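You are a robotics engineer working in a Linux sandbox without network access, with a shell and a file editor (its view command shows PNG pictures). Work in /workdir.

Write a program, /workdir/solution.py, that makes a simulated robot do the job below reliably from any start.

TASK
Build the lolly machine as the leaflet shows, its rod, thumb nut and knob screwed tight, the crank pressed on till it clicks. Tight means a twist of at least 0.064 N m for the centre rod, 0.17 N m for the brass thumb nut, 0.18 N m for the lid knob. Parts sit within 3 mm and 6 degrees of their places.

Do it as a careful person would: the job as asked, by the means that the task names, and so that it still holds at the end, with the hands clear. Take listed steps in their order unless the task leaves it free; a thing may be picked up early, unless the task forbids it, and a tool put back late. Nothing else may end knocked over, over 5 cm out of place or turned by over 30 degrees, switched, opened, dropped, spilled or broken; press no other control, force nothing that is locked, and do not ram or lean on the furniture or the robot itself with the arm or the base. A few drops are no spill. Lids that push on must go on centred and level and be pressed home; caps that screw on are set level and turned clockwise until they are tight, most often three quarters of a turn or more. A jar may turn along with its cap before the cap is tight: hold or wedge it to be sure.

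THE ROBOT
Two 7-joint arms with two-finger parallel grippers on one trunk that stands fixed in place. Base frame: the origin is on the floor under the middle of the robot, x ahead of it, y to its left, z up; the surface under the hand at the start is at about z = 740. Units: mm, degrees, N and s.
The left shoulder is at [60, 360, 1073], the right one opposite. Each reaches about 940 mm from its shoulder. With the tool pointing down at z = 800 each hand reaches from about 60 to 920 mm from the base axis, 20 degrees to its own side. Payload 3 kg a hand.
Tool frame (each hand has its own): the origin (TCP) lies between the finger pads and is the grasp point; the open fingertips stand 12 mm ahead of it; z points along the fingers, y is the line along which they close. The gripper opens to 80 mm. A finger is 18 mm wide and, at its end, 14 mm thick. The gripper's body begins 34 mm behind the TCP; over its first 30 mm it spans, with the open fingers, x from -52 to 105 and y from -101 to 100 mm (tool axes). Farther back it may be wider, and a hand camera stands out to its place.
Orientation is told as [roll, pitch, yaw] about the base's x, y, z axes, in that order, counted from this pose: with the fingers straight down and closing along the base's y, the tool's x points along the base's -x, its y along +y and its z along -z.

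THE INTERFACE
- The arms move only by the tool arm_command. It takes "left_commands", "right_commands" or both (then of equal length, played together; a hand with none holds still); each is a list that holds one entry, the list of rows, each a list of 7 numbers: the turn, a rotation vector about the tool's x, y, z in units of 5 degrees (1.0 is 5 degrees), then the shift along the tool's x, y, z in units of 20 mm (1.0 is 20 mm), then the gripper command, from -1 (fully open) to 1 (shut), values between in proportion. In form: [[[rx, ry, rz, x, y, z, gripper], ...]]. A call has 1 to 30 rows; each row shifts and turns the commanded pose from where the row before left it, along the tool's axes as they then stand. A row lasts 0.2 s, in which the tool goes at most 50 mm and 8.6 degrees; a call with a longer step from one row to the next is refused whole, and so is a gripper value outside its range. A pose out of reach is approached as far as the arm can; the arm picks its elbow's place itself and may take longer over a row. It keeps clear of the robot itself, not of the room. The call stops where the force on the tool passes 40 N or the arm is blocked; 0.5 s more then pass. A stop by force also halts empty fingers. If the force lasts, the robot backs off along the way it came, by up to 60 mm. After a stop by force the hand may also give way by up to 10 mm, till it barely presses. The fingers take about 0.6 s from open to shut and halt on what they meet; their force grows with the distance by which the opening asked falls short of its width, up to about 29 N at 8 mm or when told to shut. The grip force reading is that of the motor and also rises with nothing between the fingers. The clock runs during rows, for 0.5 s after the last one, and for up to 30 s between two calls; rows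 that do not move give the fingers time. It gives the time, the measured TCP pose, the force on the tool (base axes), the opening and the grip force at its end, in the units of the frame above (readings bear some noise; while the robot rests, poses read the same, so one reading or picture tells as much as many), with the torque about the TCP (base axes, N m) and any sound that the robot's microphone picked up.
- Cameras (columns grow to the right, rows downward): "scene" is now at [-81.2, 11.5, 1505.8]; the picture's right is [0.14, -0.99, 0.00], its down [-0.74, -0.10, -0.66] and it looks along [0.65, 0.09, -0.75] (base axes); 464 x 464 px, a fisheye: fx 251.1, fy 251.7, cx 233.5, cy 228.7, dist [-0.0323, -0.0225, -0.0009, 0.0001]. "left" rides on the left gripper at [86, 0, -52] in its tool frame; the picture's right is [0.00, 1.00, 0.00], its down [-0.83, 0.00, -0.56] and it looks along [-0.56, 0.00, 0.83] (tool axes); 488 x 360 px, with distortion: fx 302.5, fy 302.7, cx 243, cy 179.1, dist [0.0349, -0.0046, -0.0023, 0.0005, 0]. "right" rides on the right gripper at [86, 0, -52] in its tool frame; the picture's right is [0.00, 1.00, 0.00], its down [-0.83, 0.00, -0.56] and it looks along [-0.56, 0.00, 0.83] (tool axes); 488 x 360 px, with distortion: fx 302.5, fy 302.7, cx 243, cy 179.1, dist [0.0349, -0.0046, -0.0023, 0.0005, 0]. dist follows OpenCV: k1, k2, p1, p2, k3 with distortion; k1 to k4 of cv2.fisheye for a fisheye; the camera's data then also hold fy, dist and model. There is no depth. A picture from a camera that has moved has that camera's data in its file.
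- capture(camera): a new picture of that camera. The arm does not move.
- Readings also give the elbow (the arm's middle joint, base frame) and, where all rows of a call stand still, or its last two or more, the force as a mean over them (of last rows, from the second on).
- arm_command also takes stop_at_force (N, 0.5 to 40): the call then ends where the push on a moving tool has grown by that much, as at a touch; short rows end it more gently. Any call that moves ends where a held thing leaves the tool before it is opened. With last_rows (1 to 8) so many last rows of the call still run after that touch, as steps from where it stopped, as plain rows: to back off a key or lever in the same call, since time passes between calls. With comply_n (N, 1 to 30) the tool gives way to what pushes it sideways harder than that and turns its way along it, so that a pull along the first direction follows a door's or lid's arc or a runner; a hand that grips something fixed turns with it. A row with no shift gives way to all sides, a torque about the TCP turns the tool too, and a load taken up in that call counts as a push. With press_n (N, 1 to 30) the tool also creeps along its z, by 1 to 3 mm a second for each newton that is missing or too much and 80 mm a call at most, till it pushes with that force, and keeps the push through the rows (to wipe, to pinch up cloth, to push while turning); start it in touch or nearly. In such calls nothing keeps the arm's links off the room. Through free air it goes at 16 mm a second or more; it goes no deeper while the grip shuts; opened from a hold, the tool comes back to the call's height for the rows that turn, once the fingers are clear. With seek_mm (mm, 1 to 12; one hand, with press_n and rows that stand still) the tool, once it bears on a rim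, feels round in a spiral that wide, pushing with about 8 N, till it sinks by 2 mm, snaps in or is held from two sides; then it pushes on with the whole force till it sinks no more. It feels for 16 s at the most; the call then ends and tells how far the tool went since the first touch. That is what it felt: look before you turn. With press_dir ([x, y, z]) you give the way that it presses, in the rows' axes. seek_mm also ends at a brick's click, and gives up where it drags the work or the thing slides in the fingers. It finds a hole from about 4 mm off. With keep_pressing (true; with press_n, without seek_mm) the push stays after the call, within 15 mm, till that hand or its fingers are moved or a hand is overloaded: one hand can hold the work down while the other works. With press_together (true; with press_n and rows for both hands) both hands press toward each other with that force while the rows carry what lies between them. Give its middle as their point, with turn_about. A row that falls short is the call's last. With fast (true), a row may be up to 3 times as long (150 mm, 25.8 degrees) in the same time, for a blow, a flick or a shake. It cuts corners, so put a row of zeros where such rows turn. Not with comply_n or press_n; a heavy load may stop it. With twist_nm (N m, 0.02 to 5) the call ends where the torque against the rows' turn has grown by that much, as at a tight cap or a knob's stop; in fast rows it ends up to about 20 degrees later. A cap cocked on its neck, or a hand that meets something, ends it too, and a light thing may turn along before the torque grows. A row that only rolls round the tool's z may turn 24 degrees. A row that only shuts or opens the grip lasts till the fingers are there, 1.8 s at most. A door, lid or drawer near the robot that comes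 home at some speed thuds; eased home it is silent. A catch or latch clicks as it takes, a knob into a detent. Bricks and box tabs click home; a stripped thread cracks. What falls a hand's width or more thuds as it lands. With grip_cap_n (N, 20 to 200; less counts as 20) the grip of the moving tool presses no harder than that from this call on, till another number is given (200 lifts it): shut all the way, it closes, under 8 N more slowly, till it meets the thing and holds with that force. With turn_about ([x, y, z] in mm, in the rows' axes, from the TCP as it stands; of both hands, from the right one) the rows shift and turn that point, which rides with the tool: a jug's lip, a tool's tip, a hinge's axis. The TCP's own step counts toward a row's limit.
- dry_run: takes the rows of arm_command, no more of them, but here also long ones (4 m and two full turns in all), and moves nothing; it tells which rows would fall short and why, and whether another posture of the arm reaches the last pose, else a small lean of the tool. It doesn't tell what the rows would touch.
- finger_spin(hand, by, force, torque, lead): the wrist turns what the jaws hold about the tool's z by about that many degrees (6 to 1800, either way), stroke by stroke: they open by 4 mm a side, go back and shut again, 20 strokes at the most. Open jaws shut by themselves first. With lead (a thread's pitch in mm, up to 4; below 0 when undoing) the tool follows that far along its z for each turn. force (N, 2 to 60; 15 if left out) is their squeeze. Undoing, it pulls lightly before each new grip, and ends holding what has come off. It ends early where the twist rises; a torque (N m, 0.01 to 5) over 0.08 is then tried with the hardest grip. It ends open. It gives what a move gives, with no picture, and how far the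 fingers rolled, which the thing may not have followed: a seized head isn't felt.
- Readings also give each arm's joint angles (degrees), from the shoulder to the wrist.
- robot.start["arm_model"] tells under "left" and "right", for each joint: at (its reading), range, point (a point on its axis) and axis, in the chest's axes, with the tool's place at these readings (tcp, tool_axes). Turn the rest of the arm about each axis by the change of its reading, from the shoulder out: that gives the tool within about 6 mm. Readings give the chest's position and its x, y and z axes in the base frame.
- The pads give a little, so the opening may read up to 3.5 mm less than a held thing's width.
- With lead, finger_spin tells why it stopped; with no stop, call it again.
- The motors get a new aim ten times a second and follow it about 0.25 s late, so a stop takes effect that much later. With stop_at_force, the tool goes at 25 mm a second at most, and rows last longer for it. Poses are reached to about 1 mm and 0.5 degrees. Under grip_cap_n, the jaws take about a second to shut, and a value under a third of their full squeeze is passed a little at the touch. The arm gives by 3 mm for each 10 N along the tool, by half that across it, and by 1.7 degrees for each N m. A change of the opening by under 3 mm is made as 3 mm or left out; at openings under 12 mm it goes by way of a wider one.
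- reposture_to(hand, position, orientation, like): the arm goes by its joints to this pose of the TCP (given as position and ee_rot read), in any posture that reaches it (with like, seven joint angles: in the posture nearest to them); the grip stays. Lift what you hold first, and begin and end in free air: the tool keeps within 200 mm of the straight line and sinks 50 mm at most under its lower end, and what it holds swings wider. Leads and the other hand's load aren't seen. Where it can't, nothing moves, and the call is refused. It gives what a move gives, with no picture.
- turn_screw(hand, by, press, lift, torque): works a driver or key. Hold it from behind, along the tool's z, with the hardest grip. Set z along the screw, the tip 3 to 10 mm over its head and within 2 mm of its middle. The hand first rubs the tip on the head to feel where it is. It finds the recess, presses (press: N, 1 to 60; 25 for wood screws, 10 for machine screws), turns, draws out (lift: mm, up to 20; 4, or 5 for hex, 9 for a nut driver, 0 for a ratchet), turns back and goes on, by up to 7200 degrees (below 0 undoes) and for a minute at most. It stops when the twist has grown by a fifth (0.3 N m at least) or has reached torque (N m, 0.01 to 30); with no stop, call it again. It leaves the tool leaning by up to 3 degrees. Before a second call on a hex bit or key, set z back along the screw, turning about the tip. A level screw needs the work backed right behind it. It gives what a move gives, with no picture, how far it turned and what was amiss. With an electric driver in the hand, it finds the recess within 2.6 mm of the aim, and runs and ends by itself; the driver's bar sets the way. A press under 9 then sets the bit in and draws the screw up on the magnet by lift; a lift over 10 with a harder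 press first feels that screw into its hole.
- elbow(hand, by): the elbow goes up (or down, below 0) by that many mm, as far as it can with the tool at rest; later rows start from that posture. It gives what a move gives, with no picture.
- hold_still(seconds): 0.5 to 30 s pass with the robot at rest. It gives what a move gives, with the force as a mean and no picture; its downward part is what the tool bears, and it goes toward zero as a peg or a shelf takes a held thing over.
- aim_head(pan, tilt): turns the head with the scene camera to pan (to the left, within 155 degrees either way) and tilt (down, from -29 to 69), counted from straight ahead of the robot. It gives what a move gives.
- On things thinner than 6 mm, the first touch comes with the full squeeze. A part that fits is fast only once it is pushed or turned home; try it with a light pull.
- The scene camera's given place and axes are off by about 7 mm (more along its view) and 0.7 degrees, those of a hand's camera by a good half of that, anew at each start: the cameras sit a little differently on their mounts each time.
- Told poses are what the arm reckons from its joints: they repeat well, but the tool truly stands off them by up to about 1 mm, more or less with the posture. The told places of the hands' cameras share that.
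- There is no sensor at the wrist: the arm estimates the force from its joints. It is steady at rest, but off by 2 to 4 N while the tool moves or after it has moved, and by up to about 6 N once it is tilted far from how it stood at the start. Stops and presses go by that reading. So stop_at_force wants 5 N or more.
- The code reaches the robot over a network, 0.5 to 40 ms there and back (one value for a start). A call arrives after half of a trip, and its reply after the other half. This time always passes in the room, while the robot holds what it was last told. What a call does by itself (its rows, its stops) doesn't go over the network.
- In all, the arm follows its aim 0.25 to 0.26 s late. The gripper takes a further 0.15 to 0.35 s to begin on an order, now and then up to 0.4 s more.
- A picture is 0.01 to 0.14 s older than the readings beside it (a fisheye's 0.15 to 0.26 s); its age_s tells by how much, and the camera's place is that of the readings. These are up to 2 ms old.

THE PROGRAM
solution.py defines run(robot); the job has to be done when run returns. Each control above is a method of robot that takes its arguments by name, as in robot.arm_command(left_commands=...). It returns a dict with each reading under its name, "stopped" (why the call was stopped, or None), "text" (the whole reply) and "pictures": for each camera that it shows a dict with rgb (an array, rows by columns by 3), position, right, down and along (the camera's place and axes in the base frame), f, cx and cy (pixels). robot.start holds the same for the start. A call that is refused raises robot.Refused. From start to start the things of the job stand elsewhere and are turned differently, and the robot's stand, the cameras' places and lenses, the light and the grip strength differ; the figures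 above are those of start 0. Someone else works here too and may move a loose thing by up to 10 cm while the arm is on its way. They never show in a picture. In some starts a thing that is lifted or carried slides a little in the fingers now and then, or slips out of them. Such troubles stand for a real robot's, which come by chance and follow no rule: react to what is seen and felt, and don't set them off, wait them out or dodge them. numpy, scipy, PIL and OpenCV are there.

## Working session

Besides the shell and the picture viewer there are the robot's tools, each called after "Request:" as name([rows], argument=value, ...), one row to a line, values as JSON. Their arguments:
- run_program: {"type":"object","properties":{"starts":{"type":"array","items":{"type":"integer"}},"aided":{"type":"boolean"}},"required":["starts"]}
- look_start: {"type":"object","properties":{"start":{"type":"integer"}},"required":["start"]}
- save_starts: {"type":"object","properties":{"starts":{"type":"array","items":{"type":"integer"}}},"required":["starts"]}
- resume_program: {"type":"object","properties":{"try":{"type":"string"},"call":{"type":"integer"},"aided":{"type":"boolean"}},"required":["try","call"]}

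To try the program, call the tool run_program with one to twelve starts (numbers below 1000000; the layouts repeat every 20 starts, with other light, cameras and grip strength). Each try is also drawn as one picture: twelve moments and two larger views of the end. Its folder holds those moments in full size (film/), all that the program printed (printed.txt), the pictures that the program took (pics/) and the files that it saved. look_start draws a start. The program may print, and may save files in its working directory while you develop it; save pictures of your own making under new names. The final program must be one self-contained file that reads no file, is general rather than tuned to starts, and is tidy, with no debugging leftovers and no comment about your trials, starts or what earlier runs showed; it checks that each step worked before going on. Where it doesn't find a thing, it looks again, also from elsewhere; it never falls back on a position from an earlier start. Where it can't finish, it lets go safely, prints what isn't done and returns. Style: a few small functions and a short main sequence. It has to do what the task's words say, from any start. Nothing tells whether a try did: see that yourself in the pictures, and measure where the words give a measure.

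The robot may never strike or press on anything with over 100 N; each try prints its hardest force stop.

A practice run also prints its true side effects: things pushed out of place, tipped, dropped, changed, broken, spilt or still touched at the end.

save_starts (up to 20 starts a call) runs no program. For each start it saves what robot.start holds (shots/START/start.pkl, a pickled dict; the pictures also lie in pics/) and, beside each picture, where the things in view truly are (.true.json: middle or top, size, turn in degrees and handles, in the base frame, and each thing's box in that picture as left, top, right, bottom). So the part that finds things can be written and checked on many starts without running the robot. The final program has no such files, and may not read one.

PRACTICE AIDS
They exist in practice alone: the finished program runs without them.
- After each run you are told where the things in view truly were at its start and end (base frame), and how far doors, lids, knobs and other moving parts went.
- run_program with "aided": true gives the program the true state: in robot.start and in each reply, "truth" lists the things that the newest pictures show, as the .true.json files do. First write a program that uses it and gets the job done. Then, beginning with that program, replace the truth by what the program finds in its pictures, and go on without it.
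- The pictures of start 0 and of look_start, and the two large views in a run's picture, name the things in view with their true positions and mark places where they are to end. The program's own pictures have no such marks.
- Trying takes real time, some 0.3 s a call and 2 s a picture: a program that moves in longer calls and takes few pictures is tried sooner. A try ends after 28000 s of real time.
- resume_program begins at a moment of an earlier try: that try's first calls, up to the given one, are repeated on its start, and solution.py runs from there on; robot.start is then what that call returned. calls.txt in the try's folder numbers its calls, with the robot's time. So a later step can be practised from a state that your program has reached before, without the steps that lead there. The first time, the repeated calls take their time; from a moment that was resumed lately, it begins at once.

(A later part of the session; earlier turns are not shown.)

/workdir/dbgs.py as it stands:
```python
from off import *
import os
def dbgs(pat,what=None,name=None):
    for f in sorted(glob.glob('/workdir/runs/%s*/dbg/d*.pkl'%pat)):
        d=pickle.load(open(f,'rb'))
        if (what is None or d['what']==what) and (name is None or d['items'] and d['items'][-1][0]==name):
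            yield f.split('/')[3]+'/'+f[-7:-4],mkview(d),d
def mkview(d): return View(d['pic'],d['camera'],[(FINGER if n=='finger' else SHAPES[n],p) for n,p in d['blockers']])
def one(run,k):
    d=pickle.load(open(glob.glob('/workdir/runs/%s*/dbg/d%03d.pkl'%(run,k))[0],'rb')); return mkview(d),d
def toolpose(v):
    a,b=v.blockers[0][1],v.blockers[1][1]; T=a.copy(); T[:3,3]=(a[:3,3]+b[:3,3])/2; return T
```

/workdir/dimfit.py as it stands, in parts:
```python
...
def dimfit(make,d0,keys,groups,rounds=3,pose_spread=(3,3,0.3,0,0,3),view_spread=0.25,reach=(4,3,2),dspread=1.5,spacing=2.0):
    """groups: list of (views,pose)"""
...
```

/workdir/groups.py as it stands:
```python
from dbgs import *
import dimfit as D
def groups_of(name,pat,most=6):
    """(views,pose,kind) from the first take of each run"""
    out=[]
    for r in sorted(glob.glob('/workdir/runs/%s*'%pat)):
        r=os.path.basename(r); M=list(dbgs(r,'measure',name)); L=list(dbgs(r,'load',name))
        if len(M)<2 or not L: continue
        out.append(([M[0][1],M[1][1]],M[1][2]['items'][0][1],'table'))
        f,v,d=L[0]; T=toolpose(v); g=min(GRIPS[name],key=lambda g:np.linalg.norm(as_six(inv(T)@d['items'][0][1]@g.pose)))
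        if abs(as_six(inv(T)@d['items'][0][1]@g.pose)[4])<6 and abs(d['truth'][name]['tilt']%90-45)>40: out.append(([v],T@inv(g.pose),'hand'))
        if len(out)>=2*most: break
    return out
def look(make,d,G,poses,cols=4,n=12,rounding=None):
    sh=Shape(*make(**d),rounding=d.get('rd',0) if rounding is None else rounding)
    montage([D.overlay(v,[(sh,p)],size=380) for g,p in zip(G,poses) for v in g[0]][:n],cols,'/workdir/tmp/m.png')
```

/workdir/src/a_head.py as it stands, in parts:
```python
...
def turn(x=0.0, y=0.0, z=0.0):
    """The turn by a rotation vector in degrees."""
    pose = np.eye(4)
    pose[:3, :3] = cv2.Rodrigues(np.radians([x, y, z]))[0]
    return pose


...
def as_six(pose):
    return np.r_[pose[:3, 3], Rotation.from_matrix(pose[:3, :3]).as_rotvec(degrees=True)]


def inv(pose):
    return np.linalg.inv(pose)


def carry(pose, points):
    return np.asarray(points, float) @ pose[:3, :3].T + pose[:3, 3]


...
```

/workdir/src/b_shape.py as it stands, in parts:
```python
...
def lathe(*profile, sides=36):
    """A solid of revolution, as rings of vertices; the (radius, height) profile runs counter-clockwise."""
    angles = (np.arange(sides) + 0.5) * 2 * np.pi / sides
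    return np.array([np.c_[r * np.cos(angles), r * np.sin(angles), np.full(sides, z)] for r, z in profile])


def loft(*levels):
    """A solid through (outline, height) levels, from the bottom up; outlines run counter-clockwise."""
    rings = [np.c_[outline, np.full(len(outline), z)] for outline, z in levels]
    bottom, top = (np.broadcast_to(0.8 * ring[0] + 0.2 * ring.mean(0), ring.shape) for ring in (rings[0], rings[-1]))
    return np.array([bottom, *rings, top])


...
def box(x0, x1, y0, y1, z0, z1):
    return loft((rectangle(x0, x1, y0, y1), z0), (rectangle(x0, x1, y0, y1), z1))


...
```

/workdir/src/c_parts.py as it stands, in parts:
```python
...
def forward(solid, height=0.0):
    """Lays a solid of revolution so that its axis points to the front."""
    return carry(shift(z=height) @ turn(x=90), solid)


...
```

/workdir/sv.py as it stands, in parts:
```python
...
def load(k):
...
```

View /workdir/tmp/m.png

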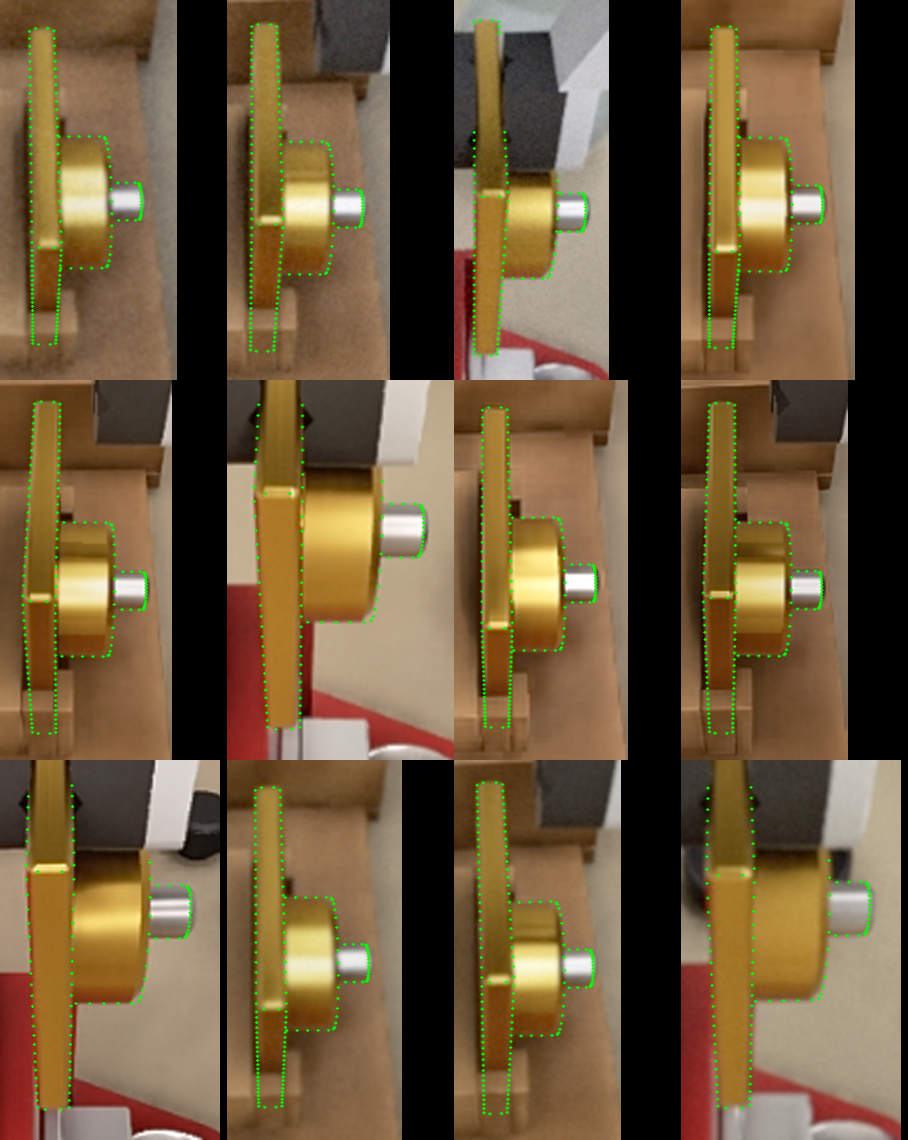

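```bash
cd /workdir && grep -h "TRUTH" runs/03[1-4]*/log.txt | grep -v "TRUTH body" | sed 's/^\[[^]]*\] //' | sort | cut -c1-110 | head -80; python3 - <<'E'
import pickle
L=pickle.load(open('/workdir/tmp/layouts.pkl','rb'))
for n,t in L[0].items(): print(n,{k:v for k,v in t.items() if k not in('name','box','boxes')})
E
```

```text
TRUTH bowl [  0.35  -1.16 121.  ] yaw -154.98 tilt 0 [105. 138.] @ 369
TRUTH bowl [ -0.1    0.28 121.  ] yaw -156.03 tilt 0 [105. 138.] @ 405
TRUTH chute [  0.   -62.28  40.  ] yaw 0.4 tilt 1 [26. 54.] @ 175
TRUTH chute [  0.18 -62.9   40.  ] yaw -0.06 tilt 0 [26. 54.] @ 175
TRUTH chute [  0.65 -61.66  40.  ] yaw -0.35 tilt 2 [25. 54.] @ 313
TRUTH chute [  0.9  -61.51  40.  ] yaw 0.1 tilt 2 [25. 54.] @ 162
TRUTH chute [ -0.33 -61.06  40.  ] yaw 0.54 tilt 2 [25. 54.] @ 170
TRUTH chute [ -1.52 -61.32  40.  ] yaw 0.57 tilt 1 [26. 54.] @ 169
TRUTH chute [ 20.57 -92.87  18.  ] yaw -43.19 tilt 90 [-9. 45.] @ 217
TRUTH coin [  0.09 -62.76  77.  ] yaw 0.15 tilt 92 [ 53. 100.] @ 219
TRUTH coin [  0.22 -63.41  77.  ] yaw -0.49 tilt 92 [ 53. 100.] @ 221
TRUTH coin [  0.45 -62.61  77.  ] yaw -0.28 tilt 92 [ 53. 100.] @ 215
TRUTH coin [ -0.78 -62.23  77.  ] yaw -0.12 tilt 90 [ 54. 100.] @ 216
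TRUTH coin [-269.13  181.36   31.  ] yaw -69.79 tilt 93 [ 7. 54.] @ 503
TRUTH coin [-280.64 -312.38   11.  ] yaw 36.25 tilt 148 [-16.  38.] @ 417
TRUTH crank [  0.38 -79.52  31.  ] yaw 178.14 tilt 90 [23. 39.] @ 551
TRUTH crank [ -0.6  -76.77  71.  ] yaw 0.29 tilt 92 [61. 80.] @ 308
TRUTH crank [ -0.77 -77.09  71.  ] yaw 0.25 tilt 92 [62. 80.] @ 268
TRUTH dish [  0.02 -85.06  17.  ] yaw 85.18 tilt 0 [ 8. 26.] @ 121
TRUTH dish [  0.21 -86.29  17.  ] yaw 140.19 tilt 0 [ 8. 26.] @ 127
TRUTH dish [  0.84 -86.66  17.  ] yaw -71.7 tilt 0 [ 8. 26.] @ 266
TRUTH dish [  1.43 -84.8   15.  ] yaw 80.3 tilt 25 [-5. 35.] @ 151
TRUTH dish [ -0.13 -85.66  17.  ] yaw 37.83 tilt 0 [ 8. 26.] @ 116
TRUTH dish [ -0.24 -85.83  17.  ] yaw 14.37 tilt 0 [ 8. 26.] @ 126
TRUTH dish [ -0.25 -85.39  17.  ] yaw -42.59 tilt 0 [ 8. 26.] @ 125
TRUTH dish [ -1.84 -86.56  21.  ] yaw 97.44 tilt 15 [ 6. 35.] @ 485
TRUTH dish [ -3.12 -88.62  17.  ] yaw -88.24 tilt 0 [ 8. 26.] @ 431
TRUTH globe [  0.03  -0.56 192.  ] yaw -28.7 tilt 0 [142. 242.] @ 547
TRUTH globe [ -1.33  -0.74 192.  ] yaw -134.77 tilt 0 [142. 242.] @ 565
TRUTH guard [  0.34  -1.19 137.  ] yaw 96.72 tilt 0 [129. 146.] @ 468
TRUTH guard [ -0.88   1.06 137.  ] yaw 163.34 tilt 0 [129. 146.] @ 480
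TRUTH knob [  0.38   0.68 282.67] yaw -102.25 tilt 0 [272. 293.] @ 546
TRUTH knob [  0.38   0.68 282.67] yaw 76.75 tilt 0 [273. 294.] @ 543
TRUTH knob [  0.38   0.68 286.67] yaw -75.25 tilt 0 [276. 297.] @ 539
TRUTH knob [  0.38   0.68 309.67] yaw -75.25 tilt 1 [299. 321.] @ 536
TRUTH knob [ -0.96   0.32 282.68] yaw -100.49 tilt 0 [272. 293.] @ 551
TRUTH lid [  0.36   0.67 255.66] yaw 29.98 tilt 0 [240. 272.] @ 519
TRUTH lid [ -0.85  -0.33 256.64] yaw 29.99 tilt 1 [240. 274.] @ 515
TRUTH lid [ -0.96   0.67 318.64] yaw 29.99 tilt 1 [302. 336.] @ 511
TRUTH nut [  0.38   0.01 259.65] yaw -94.55 tilt 0 [253. 267.] @ 489
TRUTH nut [ -1.17  -0.59 259.67] yaw -93.48 tilt 0 [253. 267.] @ 484
TRUTH nut [ -1.17  -0.59 260.67] yaw 148.52 tilt 0 [254. 268.] @ 481
TRUTH nut [ -1.17  -0.59 263.67] yaw -31.48 tilt 0 [257. 271.] @ 478
TRUTH nut [ -1.17  -0.59 266.67] yaw -81.48 tilt 0 [260. 275.] @ 472
TRUTH nut [ -1.3    0.4  266.67] yaw -81.48 tilt 0 [260. 275.] @ 475
TRUTH nut [-20.66  -3.54 260.  ] yaw -143.38 tilt 0 [253. 267.] @ 712
TRUTH plate [ -1.12  -1.55 244.  ] yaw 145.96 tilt 0 [236. 253.] @ 602
TRUTH rod [ -0.13   0.85 197.  ] yaw 0.18 tilt 0 [105. 289.] @ 330
TRUTH rod [ -0.83   0.07 197.  ] yaw 179.89 tilt 0 [105. 289.] @ 367
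TRUTH rod [-142.03   80.38   98.  ] yaw -52.78 tilt 0 [  6. 190.] @ 285
TRUTH rotor [  0.07  -1.92 119.  ] yaw -106.82 tilt 0 [109. 129.] @ 418
TRUTH rotor [ -0.4   -0.04 119.  ] yaw 89.72 tilt 0 [109. 129.] @ 442
TRUTH seat [ -0.17   1.2  141.  ] yaw 151.31 tilt 0 [133. 149.] @ 508
TRUTH seat [ -1.04   0.46 141.  ] yaw -28.67 tilt 0 [133. 149.] @ 514
body {'centre': [476.0, 20.0, 798.0], 'size': [116.0, 170.0, 117.0], 'yaw': -58.0, 'tilt': 0, 'foot_top_z': [740.0, 857.0]}
dish {'centre': [497.0, 468.0, 749.0], 'size': [42.0, 41.0, 18.0], 'yaw': -68.0, 'tilt': 0, 'foot_top_z': [740.0, 758.0]}
chute {'centre': [622.0, 211.0, 752.0], 'size': [50.0, 22.0, 28.0], 'yaw': 173.0, 'tilt': 16, 'foot_top_z': [735.0, 768.0]}
coin {'centre': [475.0, 291.0, 771.0], 'size': [50.0, 46.0, 24.0], 'yaw': -92.0, 'tilt': 92, 'foot_top_z': [747.0, 794.0]}
bowl {'centre': [622.0, 395.0, 757.0], 'size': [65.0, 65.0, 33.0], 'yaw': -34.0, 'tilt': 0, 'foot_top_z': [740.0, 773.0]}
rotor {'centre': [748.0, -17.0, 750.0], 'size': [55.0, 55.0, 20.0], 'yaw': 176.0, 'tilt': 0, 'foot_top_z': [740.0, 760.0]}
guard {'centre': [701.0, 242.0, 749.0], 'size': [55.0, 55.0, 17.0], 'yaw': 65.0, 'tilt': 0, 'foot_top_z': [740.0, 757.0]}
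seat {'centre': [387.0, -187.0, 748.0], 'size': [68.0, 68.0, 16.0], 'yaw': 73.0, 'tilt': 0, 'foot_top_z': [740.0, 756.0]}
globe {'centre': [507.0, -395.0, 790.0], 'size': [100.0, 100.0, 100.0], 'yaw': 104.0, 'tilt': 0, 'foot_top_z': [740.0, 840.0]}
plate {'centre': [617.0, -169.0, 749.0], 'size': [60.0, 60.0, 17.0], 'yaw': -135.0, 'tilt': 0, 'foot_top_z': [740.0, 757.0]}
lid {'centre': [372.0, -322.0, 756.0], 'size': [68.0, 68.0, 32.0], 'yaw': 22.0, 'tilt': 0, 'foot_top_z': [740.0, 772.0]}
crank {'centre': [641.0, -6.0, 748.0], 'size': [40.0, 16.0, 22.0], 'yaw': 41.0, 'tilt': 104, 'foot_top_z': [737.0, 758.0]}
rod {'centre': [480.0, 205.0, 838.0], 'size': [12.0, 12.0, 184.0], 'yaw': -92.0, 'tilt': 0, 'foot_top_z': [746.0, 930.0]}
nut {'centre': [664.0, -86.0, 747.0], 'size': [24.0, 24.0, 14.0], 'yaw': 147.0, 'tilt': 0, 'foot_top_z': [740.0, 754.0]}
knob {'centre': [543.0, -134.0, 751.0], 'size': [28.0, 28.0, 21.0], 'yaw': 8.0, 'tilt': 0, 'foot_top_z': [740.0, 761.0]}
holder {'centre': [483.0, 300.0, 757.0], 'size': [240.0, 60.0, 35.0], 'yaw': -92.0, 'tilt': 0, 'foot_top_z': [740.0, 775.0]}
leaflet {'centre': [900.0, 306.0, 873.0], 'size': [420.0, 193.0, 265.0], 'yaw': -88.0, 'tilt': 0, 'foot_top_z': [740.0, 1005.0]}
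```

```bash
cd /workdir && cat > tmp/f7.py <<'E'
from groups import *
def rounded(x0,x1,y0,y1,r,n=4):
    a=np.linspace(0,np.pi/2,n+1)
    return np.concatenate([np.c_[x+r*np.cos(a+k*np.pi/2),y+r*np.sin(a+k*np.pi/2)] for k,(x,y) in enumerate([(x1-r,y1-r),(x0+r,y1-r),(x0+r,y0+r),(x1-r,y0+r)])])
def crank(w,y1,h,r,rb,R,L,y0,e):
    return [carry(turn(y=90),loft((rounded(-h,h,y0,y1,r),-w),(rounded(-h,h,y0,y1,r),w))),forward(lathe((rb,L),(rb,0),(R,0),(R,L),(0,L)))]
G=groups_of('crank','03[34]',8)
print([g[2] for g in G])
d0=dict(w=20,y1=-10,h=5,r=2.5,rb=4.2,R=8,L=10,y0=-22,e=0)
d,P=D.dimfit(crank,d0,['r','rb','w'],[g[:2] for g in G],pose_spread=(1,1,0.3,1,0.1,1),view_spread=0.25)
print([as_six(inv(g[1])@p).round(1).tolist() for g,p in zip(G,P)])
look(crank,d,G,P,cols=3,n=9)
E
OMP_NUM_THREADS=1 python3 - < tmp/f7.py 2>&1 | cut -c1-500
```

```text
['table', 'hand', 'table', 'hand', 'table', 'table', 'hand']
{'w': 18.89, 'y1': -10.0, 'h': 5.0, 'r': 3.38, 'rb': 4.21, 'R': 8.0, 'L': 10.0, 'y0': -22.0, 'e': 0.0}
  shares [0.52 0.65 0.67 0.56 0.62 0.68 0.64 0.57 0.62 0.52 0.64] pose [array([439.63, 398.03, 749.88,  12.24,  -4.82, -43.05]), array([ 540.75,   21.06,  827.81,   -0.61,    0.61, -103.66]), array([ 645.  ,  120.07,  749.47,    5.21,  -17.21, -146.65]), array([572.78, -67.5 , 827.18,  -0.65,   0.4 , -47.02]), array([ 376.77,   47.09,  749.71,    0.84,  -24.04, -177.51]), array([737.75, 102.47, 749.66,  12.16,  -5.58, -48.95]), array([508.21, -63.55, 827.64,  -1.54,   0.75, -38.14])] vshift 0.01
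[[0.2, -0.4, -0.1, -1.1, 0.0, -0.1], [-0.3, -0.3, -0.3, -0.9, 0.0, -0.2], [0.1, -0.2, -0.6, -0.6, 0.0, -0.5], [0.4, 0.5, -0.1, -0.7, 0.0, 0.4], [0.3, -0.9, -0.1, 1.4, -0.0, -1.7], [-0.1, -0.3, -0.3, -1.0, 0.0, 0.1], [-0.1, 0.2, -0.1, -1.6, -0.0, 0.1]]
```

View /workdir/tmp/m.png

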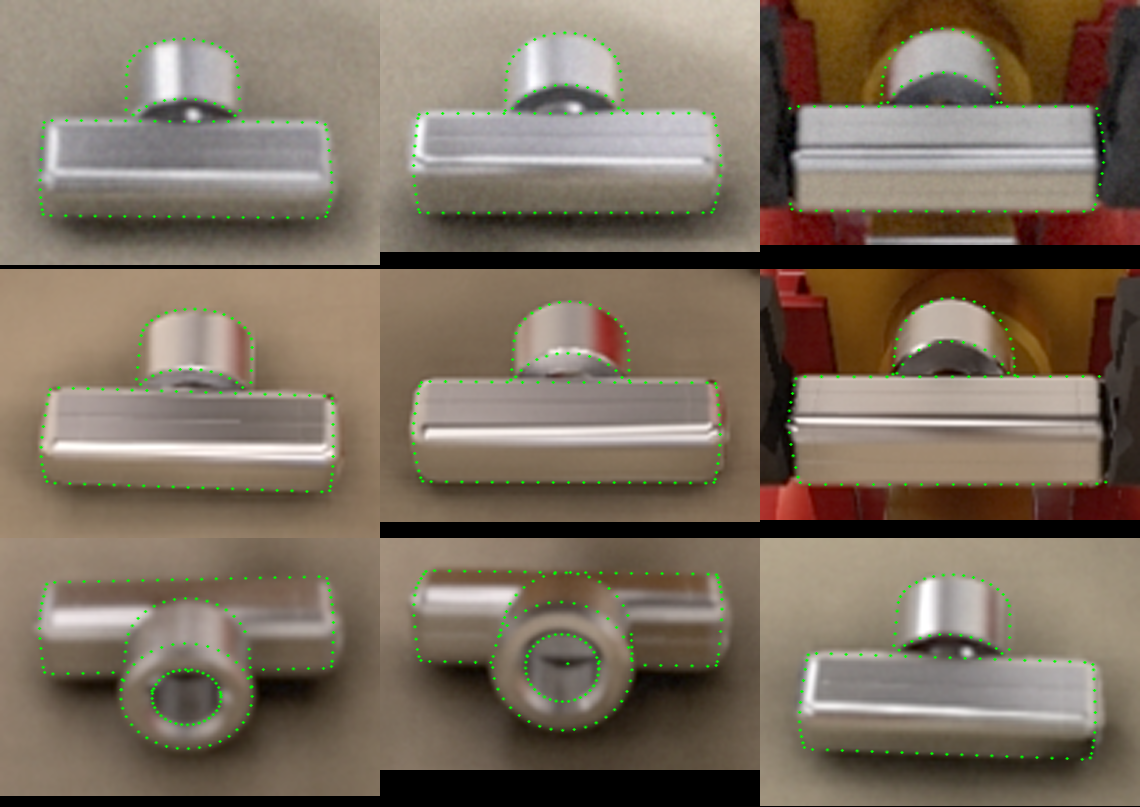

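```bash
cd /workdir && cat > tmp/f7.py <<'E'
from groups import *
def rounded(x0,x1,y0,y1,r,n=4):
    a=np.linspace(0,np.pi/2,n+1)
    return np.concatenate([np.c_[x+r*np.cos(a+k*np.pi/2),y+r*np.sin(a+k*np.pi/2)] for k,(x,y) in enumerate([(x1-r,y1-r),(x0+r,y1-r),(x0+r,y0+r),(x1-r,y0+r)])])
def crank(w,y1,h,r,rb,R,L,y0):
    A=np.radians([0,22.5,45,67.5,88])
    lv=[(rounded(-h+i,h-i,y0+i,y1-i,r-i),w-r+r*np.sin(a)) for a in A for i in [r-r*np.cos(a)]]
    return [carry(turn(y=90),loft(*[(o,-z) for o,z in lv[::-1]],*lv)),forward(lathe((rb,L),(rb,0),(R,0),(R,L),(0,L)))]
def crank2(w,y1,h,rd,rb,R,L,y0):
    return [box(-w,w,y0,y1,-h,h),forward(lathe((rb,L),(rb,0),(R,0),(R,L),(0,L)))]
G=groups_of('crank','03[34]',8)
d0=dict(w=20,y1=-10,h=5,rd=2,rb=4.2,R=8,L=10,y0=-22)
d,P=D.dimfit(crank2,d0,['rd','rb','w','h','y1','R','L'],[g[:2] for g in G],pose_spread=(1,1,0.3,1,0.1,1),view_spread=0.25)
print([as_six(inv(g[1])@p).round(1).tolist() for g,p in zip(G,P)])
d0=dict(w=20,y1=-10,h=5,r=2.5,rb=4.2,R=8,L=10,y0=-22)
d,P=D.dimfit(crank,d0,['r','rb','w','h','y1','R','L'],[g[:2] for g in G],pose_spread=(1,1,0.3,1,0.1,1),view_spread=0.25)
print([as_six(inv(g[1])@p).round(1).tolist() for g,p in zip(G,P)])
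look(crank,d,G,P,cols=3,n=6)
E
OMP_NUM_THREADS=1 python3 - < tmp/f7.py 2>&1 | cut -c1-260; cat tmp/s3.py
```

```text
{'w': 19.28, 'y1': -10.44, 'h': 4.49, 'rd': 1.8, 'rb': 3.92, 'R': 8.18, 'L': 10.7, 'y0': -22.0}
  shares [0.58 0.74 0.64 0.69 0.63 0.78 0.65 0.55 0.6  0.64 0.64] pose [array([439.81, 398.19, 750.14,  12.53,  -4.93, -43.06]), array([ 541.02,   20.76,  827.87,   -0.9 ,    0.96, -103.63]), array([ 644.9 ,  120.2 ,  750.01,    4.91,  -16.5 , -146.3 ]), array
[[0.2, -0.1, 0.1, -0.8, 0.0, -0.1], [-0.0, 0.0, -0.3, -1.3, 0.0, -0.1], [0.1, -0.2, 0.0, -1.1, -0.0, -0.1], [0.1, 0.7, -0.0, -0.8, 0.0, -0.2], [0.3, 0.0, -0.0, 0.7, 0.0, -1.6], [-0.0, 0.0, 0.1, 0.0, -0.0, 0.0], [-0.1, 1.1, -0.2, -0.6, -0.0, 0.9]]
{'w': 19.97, 'y1': -8.75, 'h': 4.68, 'r': 3.63, 'rb': 4.2, 'R': 7.86, 'L': 9.47, 'y0': -22.0}
  shares [0.64 0.79 0.79 0.68 0.74 0.78 0.68 0.57 0.72 0.63 0.7 ] pose [array([439.39, 397.87, 749.9 ,  13.08,  -5.18, -42.84]), array([ 540.48,   20.85,  827.89,    0.18,   -0.41, -103.65]), array([ 644.55,  120.73,  749.93,    5.38,  -18.15, -145.96]), array
[[0.1, -0.7, -0.0, -0.3, 0.0, 0.1], [-0.0, -0.5, -0.3, 0.2, 0.0, -0.2], [0.1, -0.8, 0.1, 0.2, 0.0, 0.0], [0.0, 0.3, -0.0, 0.4, -0.0, 0.5], [0.3, -0.3, 0.2, 0.2, -0.0, -2.5], [0.1, -0.7, 0.0, 0.2, -0.0, 0.2], [0.2, 0.1, 0.1, 0.2, 0.0, 0.2]]
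from dbgs import *
rows=collections.defaultdict(list); last=None
for f,v,d in dbgs(os.environ.get('R','03[34]'),'load'):
    n,p=d['items'][0]; T=toolpose(v); t=d['truth'].get(n)
    if n=='body' or (f[:-4],n)==last or t['call']<max(x['call'] for x in d['truth'].values()): continue
    last=(f[:-4],n)
    g=min(GRIPS[n],key=lambda g:np.linalg.norm(as_six(inv(T)@p@g.pose)))
    true=carry(inv(T),t['centre']); nom=centre(n,inv(g.pose)); est=centre(n,inv(T)@p)
    rows[n].append('%s true-nom %s est-true %s tilt %d'%(f[1:3]+f[9:],true-nom,est-true,t['tilt']))
for n in rows:
    print(n); print('\n'.join('  '+r for r in rows[n]))
```

View /workdir/tmp/m.png

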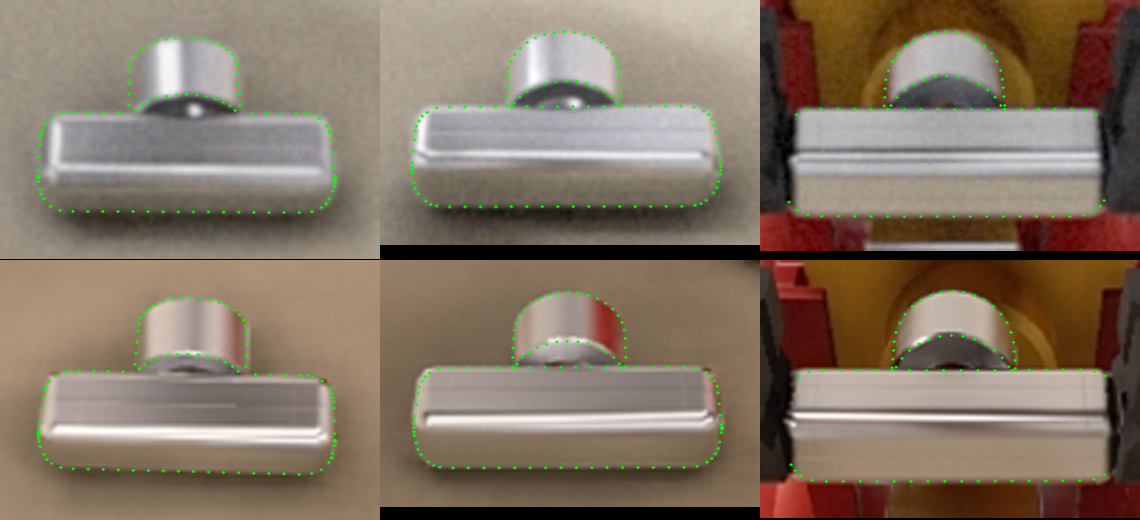

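```bash
cd /workdir && cat > tmp/f8.py <<'E'
from groups import *
def dish(r0,r1,z1,R,H,t,ri,zb):
    return [lathe((0,0),(r0,0),(r1,z1),(R,H),(R-t,H),(r1-t,z1),(ri,zb),(0,zb))]
G=[g for g in groups_of('dish','03[34]',8) if g[2]=='table']
print([g[2] for g in G])
d0=dict(r0=16,r1=16.5,z1=8.8,R=21,H=17.6,t=1.2,ri=14.7,zb=1.9)
d,P=D.dimfit(dish,d0,['r0','r1','z1','R','H','t','ri'],[g[:2] for g in G],pose_spread=(1.5,1.5,0.1,0,0,0),view_spread=0.25)
print([as_six(inv(g[1])@p).round(1).tolist() for g,p in zip(G,P)])
look(dish,d,G,P,cols=3,n=6)
E
OMP_NUM_THREADS=1 python3 - < tmp/f8.py 2>&1 | cut -c1-260; OMP_NUM_THREADS=1 python3 - < tmp/s3.py | cut -c1-120
```

```text
['table', 'table', 'table', 'table', 'table', 'table', 'table', 'table']
{'r0': 16.04, 'r1': 17.43, 'z1': 12.05, 'R': 21.1, 'H': 17.27, 't': 1.28, 'ri': 14.48, 'zb': 1.9}
  shares [0.63 0.56 0.6  0.53 0.68 0.61 0.62 0.58 0.58 0.55 0.68 0.67 0.45 0.4  0.68 0.74] pose [array([430.18, 166.19, 739.94,  -0.  ,  -0.  , -90.  ]), array([496.08, 469.05, 739.9 ,   0.  ,   0.  , 180.  ]), array([430.04, 165.94, 740.02,  -0.  ,  -0.  , -9
[[0.0, 0.3, -0.0, 0.0, 0.0, 0.0], [0.0, 0.4, -0.0, 0.0, 0.0, 0.0], [0.0, 0.3, 0.0, 0.0, 0.0, 0.0], [-0.0, 0.4, 0.1, 0.0, 0.0, 0.0], [0.0, 0.3, 0.0, 0.0, 0.0, -0.0], [-0.0, 0.4, -0.0, 0.0, 0.0, 0.0], [-0.1, 0.3, 0.1, 0.0, 0.0, 0.0], [-0.1, 0.5, -0.1, 0.0, 0.0, 
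dish
  33101/010 true-nom [-1.32 -0.19  0.43] est-true [ 1.65  0.31 -0.44] tilt 0
  34100/014 true-nom [-0.19 -0.58 -0.89] est-true [ 1.33  0.62 -0.1 ] tilt 0
  34101/014 true-nom [-1.04 -0.55  0.96] est-true [ 1.72  0.5  -0.98] tilt 0
  34103/007 true-nom [-1.65 -0.01  0.23] est-true [ 1.59 -0.16 -0.27] tilt 0
  34104/010 true-nom [-0.42 -0.57  1.14] est-true [ 0.33  0.55 -1.17] tilt 0
  34105/012 true-nom [-0.82 -0.25  0.86] est-true [ 1.07  0.12 -0.87] tilt 0
  34106/013 true-nom [-2.3  -0.65  0.28] est-true [ 2.21  0.47 -0.27] tilt 0
  34107/007 true-nom [-0.92 -0.47  0.26] est-true [ 1.55  0.57 -0.27] tilt 0
  34108/010 true-nom [-0.27  0.25  0.11] est-true [ 1.54 -0.27 -1.13] tilt 0
chute
  33101/018 true-nom [-0.36  0.03 -0.33] est-true [-0.37  0.01  0.39] tilt 0
  34101/026 true-nom [-0.95  0.65  0.79] est-true [ 0.85 -0.65 -0.54] tilt 1
  34104/048 true-nom [ 0.45  0.09 -0.89] est-true [-0.39 -0.36  0.97] tilt 0
  34105/020 true-nom [-0.83  0.34 -0.53] est-true [ 0.81 -0.62  0.19] tilt 0
  34106/021 true-nom [-0.68  0.91 -0.18] est-true [ 1.35 -0.67 -0.44] tilt 0
  34107/017 true-nom [-0.62 -0.21 -0.14] est-true [0.45 0.24 0.4 ] tilt 0
  34108/020 true-nom [0.33 0.04 0.96] est-true [ 0.36  0.06 -1.37] tilt 0
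coin
  33101/026 true-nom [ 0.81 -0.68  0.02] est-true [-0.63  0.69 -0.02] tilt 89
  34104/056 true-nom [-0.53  0.2  -0.1 ] est-true [ 0.26 -0.21  0.1 ] tilt 90
  34105/028 true-nom [ 0.24  0.09 -1.38] est-true [-0.6  -0.07  1.38] tilt 90
  34106/029 true-nom [0.07 0.04 0.13] est-true [-2.97 -0.03  3.86] tilt 89
  34108/028 true-nom [0.9  0.9  0.33] est-true [-1.79 -0.92 -0.34] tilt 90
crank
  33101/034 true-nom [0.43 0.62 0.12] est-true [-0.77 -0.67  0.12] tilt 90
  34105/036 true-nom [ 0.79  0.68 -0.7 ] est-true [-6.14 -0.68  3.57] tilt 90
  34106/037 true-nom [-1.11  0.46 -3.28] est-true [ 0.39 -0.28 -0.34] tilt 103
  34108/036 true-nom [-0.06  0.52 -0.21] est-true [-5.56 -0.71  2.94] tilt 90
rod
  33101/042 true-nom [ 0.75  0.41 -0.5 ] est-true [-0.57 -0.64  0.49] tilt 1
  34106/051 true-nom [-0.16  0.09  0.3 ] est-true [ 0.75 -0.07 -0.31] tilt 1
bowl
  33101/056 true-nom [-0.23 -1.8  -0.84] est-true [-0.14  0.57 -0.22] tilt 0
  34106/063 true-nom [-1.26 -0.51 -1.92] est-true [-0.02 -0.26  0.78] tilt 1
rotor
  33101/064 true-nom [ 0.84 -0.37  1.36] est-true [ 0.72  0.44 -1.5 ] tilt 0
  34106/071 true-nom [ 0.05 -0.18  0.44] est-true [ 1.35  0.13 -1.79] tilt 0
guard
  33101/076 true-nom [ 0.09 -0.51 -0.23] est-true [-0.68  0.38  0.3 ] tilt 0
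  34106/079 true-nom [-0.16  0.33  0.25] est-true [ 0.49 -0.32 -0.17] tilt 0
seat
  33101/088 true-nom [ 2.64 -0.13 -0.72] est-true [-1.54 -0.48 -0.44] tilt 3
  34106/089 true-nom [1.03 0.03 1.21] est-true [ 0.71 -0.41 -0.34] tilt 0
globe
  33101/096 true-nom [-0.65 -0.44  0.9 ] est-true [ 1.04  0.31 -0.86] tilt 0
  34106/097 true-nom [-2.85  0.66  1.48] est-true [ 1.37 -0.57 -0.6 ] tilt 0
plate
  34106/109 true-nom [-0.16 -0.11 -0.15] est-true [ 1.76 -0.06  0.16] tilt 0
nut
  34106/117 true-nom [ 0.34 -0.01 -0.9 ] est-true [-1.12 -0.17  0.9 ] tilt 0
```

View /workdir/tmp/m.png

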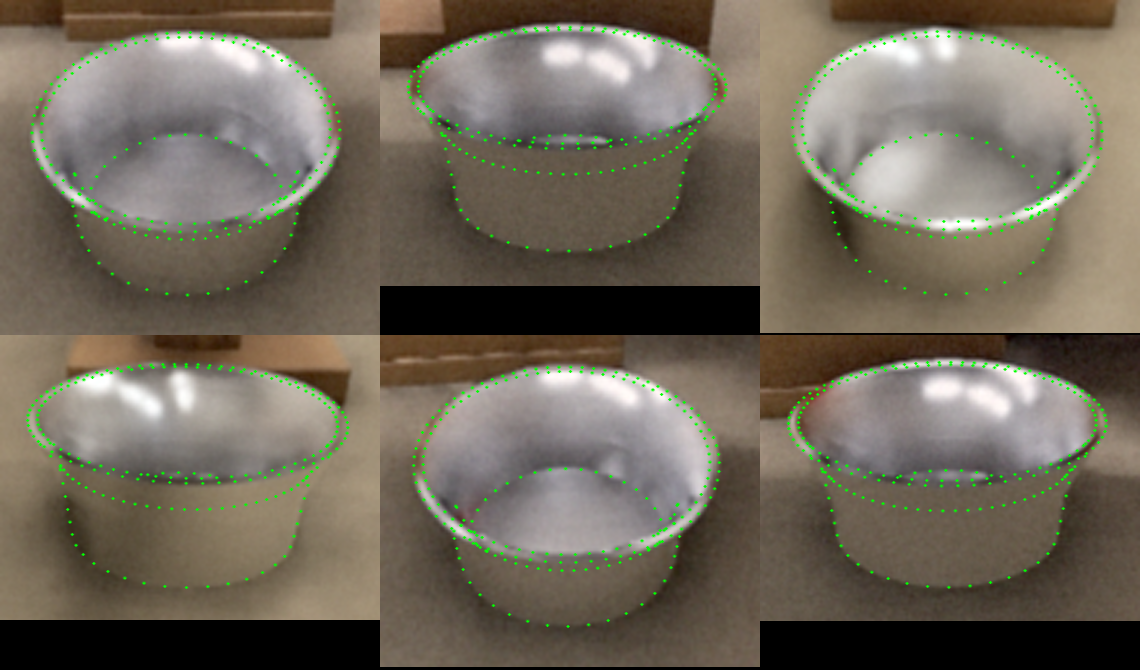

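```bash
cd /workdir && cat > tmp/f8.py <<'E'
from groups import *
def dish(r0,R,H,b,ri,zb):
    a=np.radians(np.arange(-100,176,25))
    return [lathe((0,0),(r0,0),*zip(R+b*np.cos(a),H+b*np.sin(a)),(ri,zb),(0,zb))]
G=[g for g in groups_of('dish','03[34]',8) if g[2]=='table']
d0=dict(r0=16,R=19.7,H=16.7,b=1.2,ri=14.7,zb=1.9)
d,P=D.dimfit(dish,d0,['r0','R','H','b','ri','zb'],[g[:2] for g in G],pose_spread=(1.5,1.5,0.1,0,0,0),view_spread=0.25)
print([as_six(inv(g[1])@p).round(1).tolist()[:3] for g,p in zip(G,P)])
look(dish,d,G,P,cols=4,n=4)
E
OMP_NUM_THREADS=1 python3 - < tmp/f8.py 2>&1 | cut -c1-260
```

```text
{'r0': 15.94, 'R': 20.38, 'H': 17.2, 'b': 0.51, 'ri': 14.57, 'zb': 1.86}
  shares [0.71 0.67 0.68 0.67 0.71 0.73 0.64 0.6  0.67 0.6  0.77 0.69 0.49 0.39 0.76 0.8 ] pose [array([430.11, 166.19, 739.91,  -0.  ,  -0.  , -90.  ]), array([496.11, 469.17, 739.93,   0.  ,   0.  , 180.  ]), array([429.95, 165.95, 740.03,  -0.  ,  -0.  , -9
[[0.0, 0.3, -0.1], [-0.0, 0.3, -0.0], [-0.0, 0.2, 0.1], [0.0, 0.2, 0.1], [0.0, 0.4, -0.0], [-0.0, 0.3, 0.0], [0.1, 0.3, 0.0], [-0.0, 0.4, -0.1]]
```

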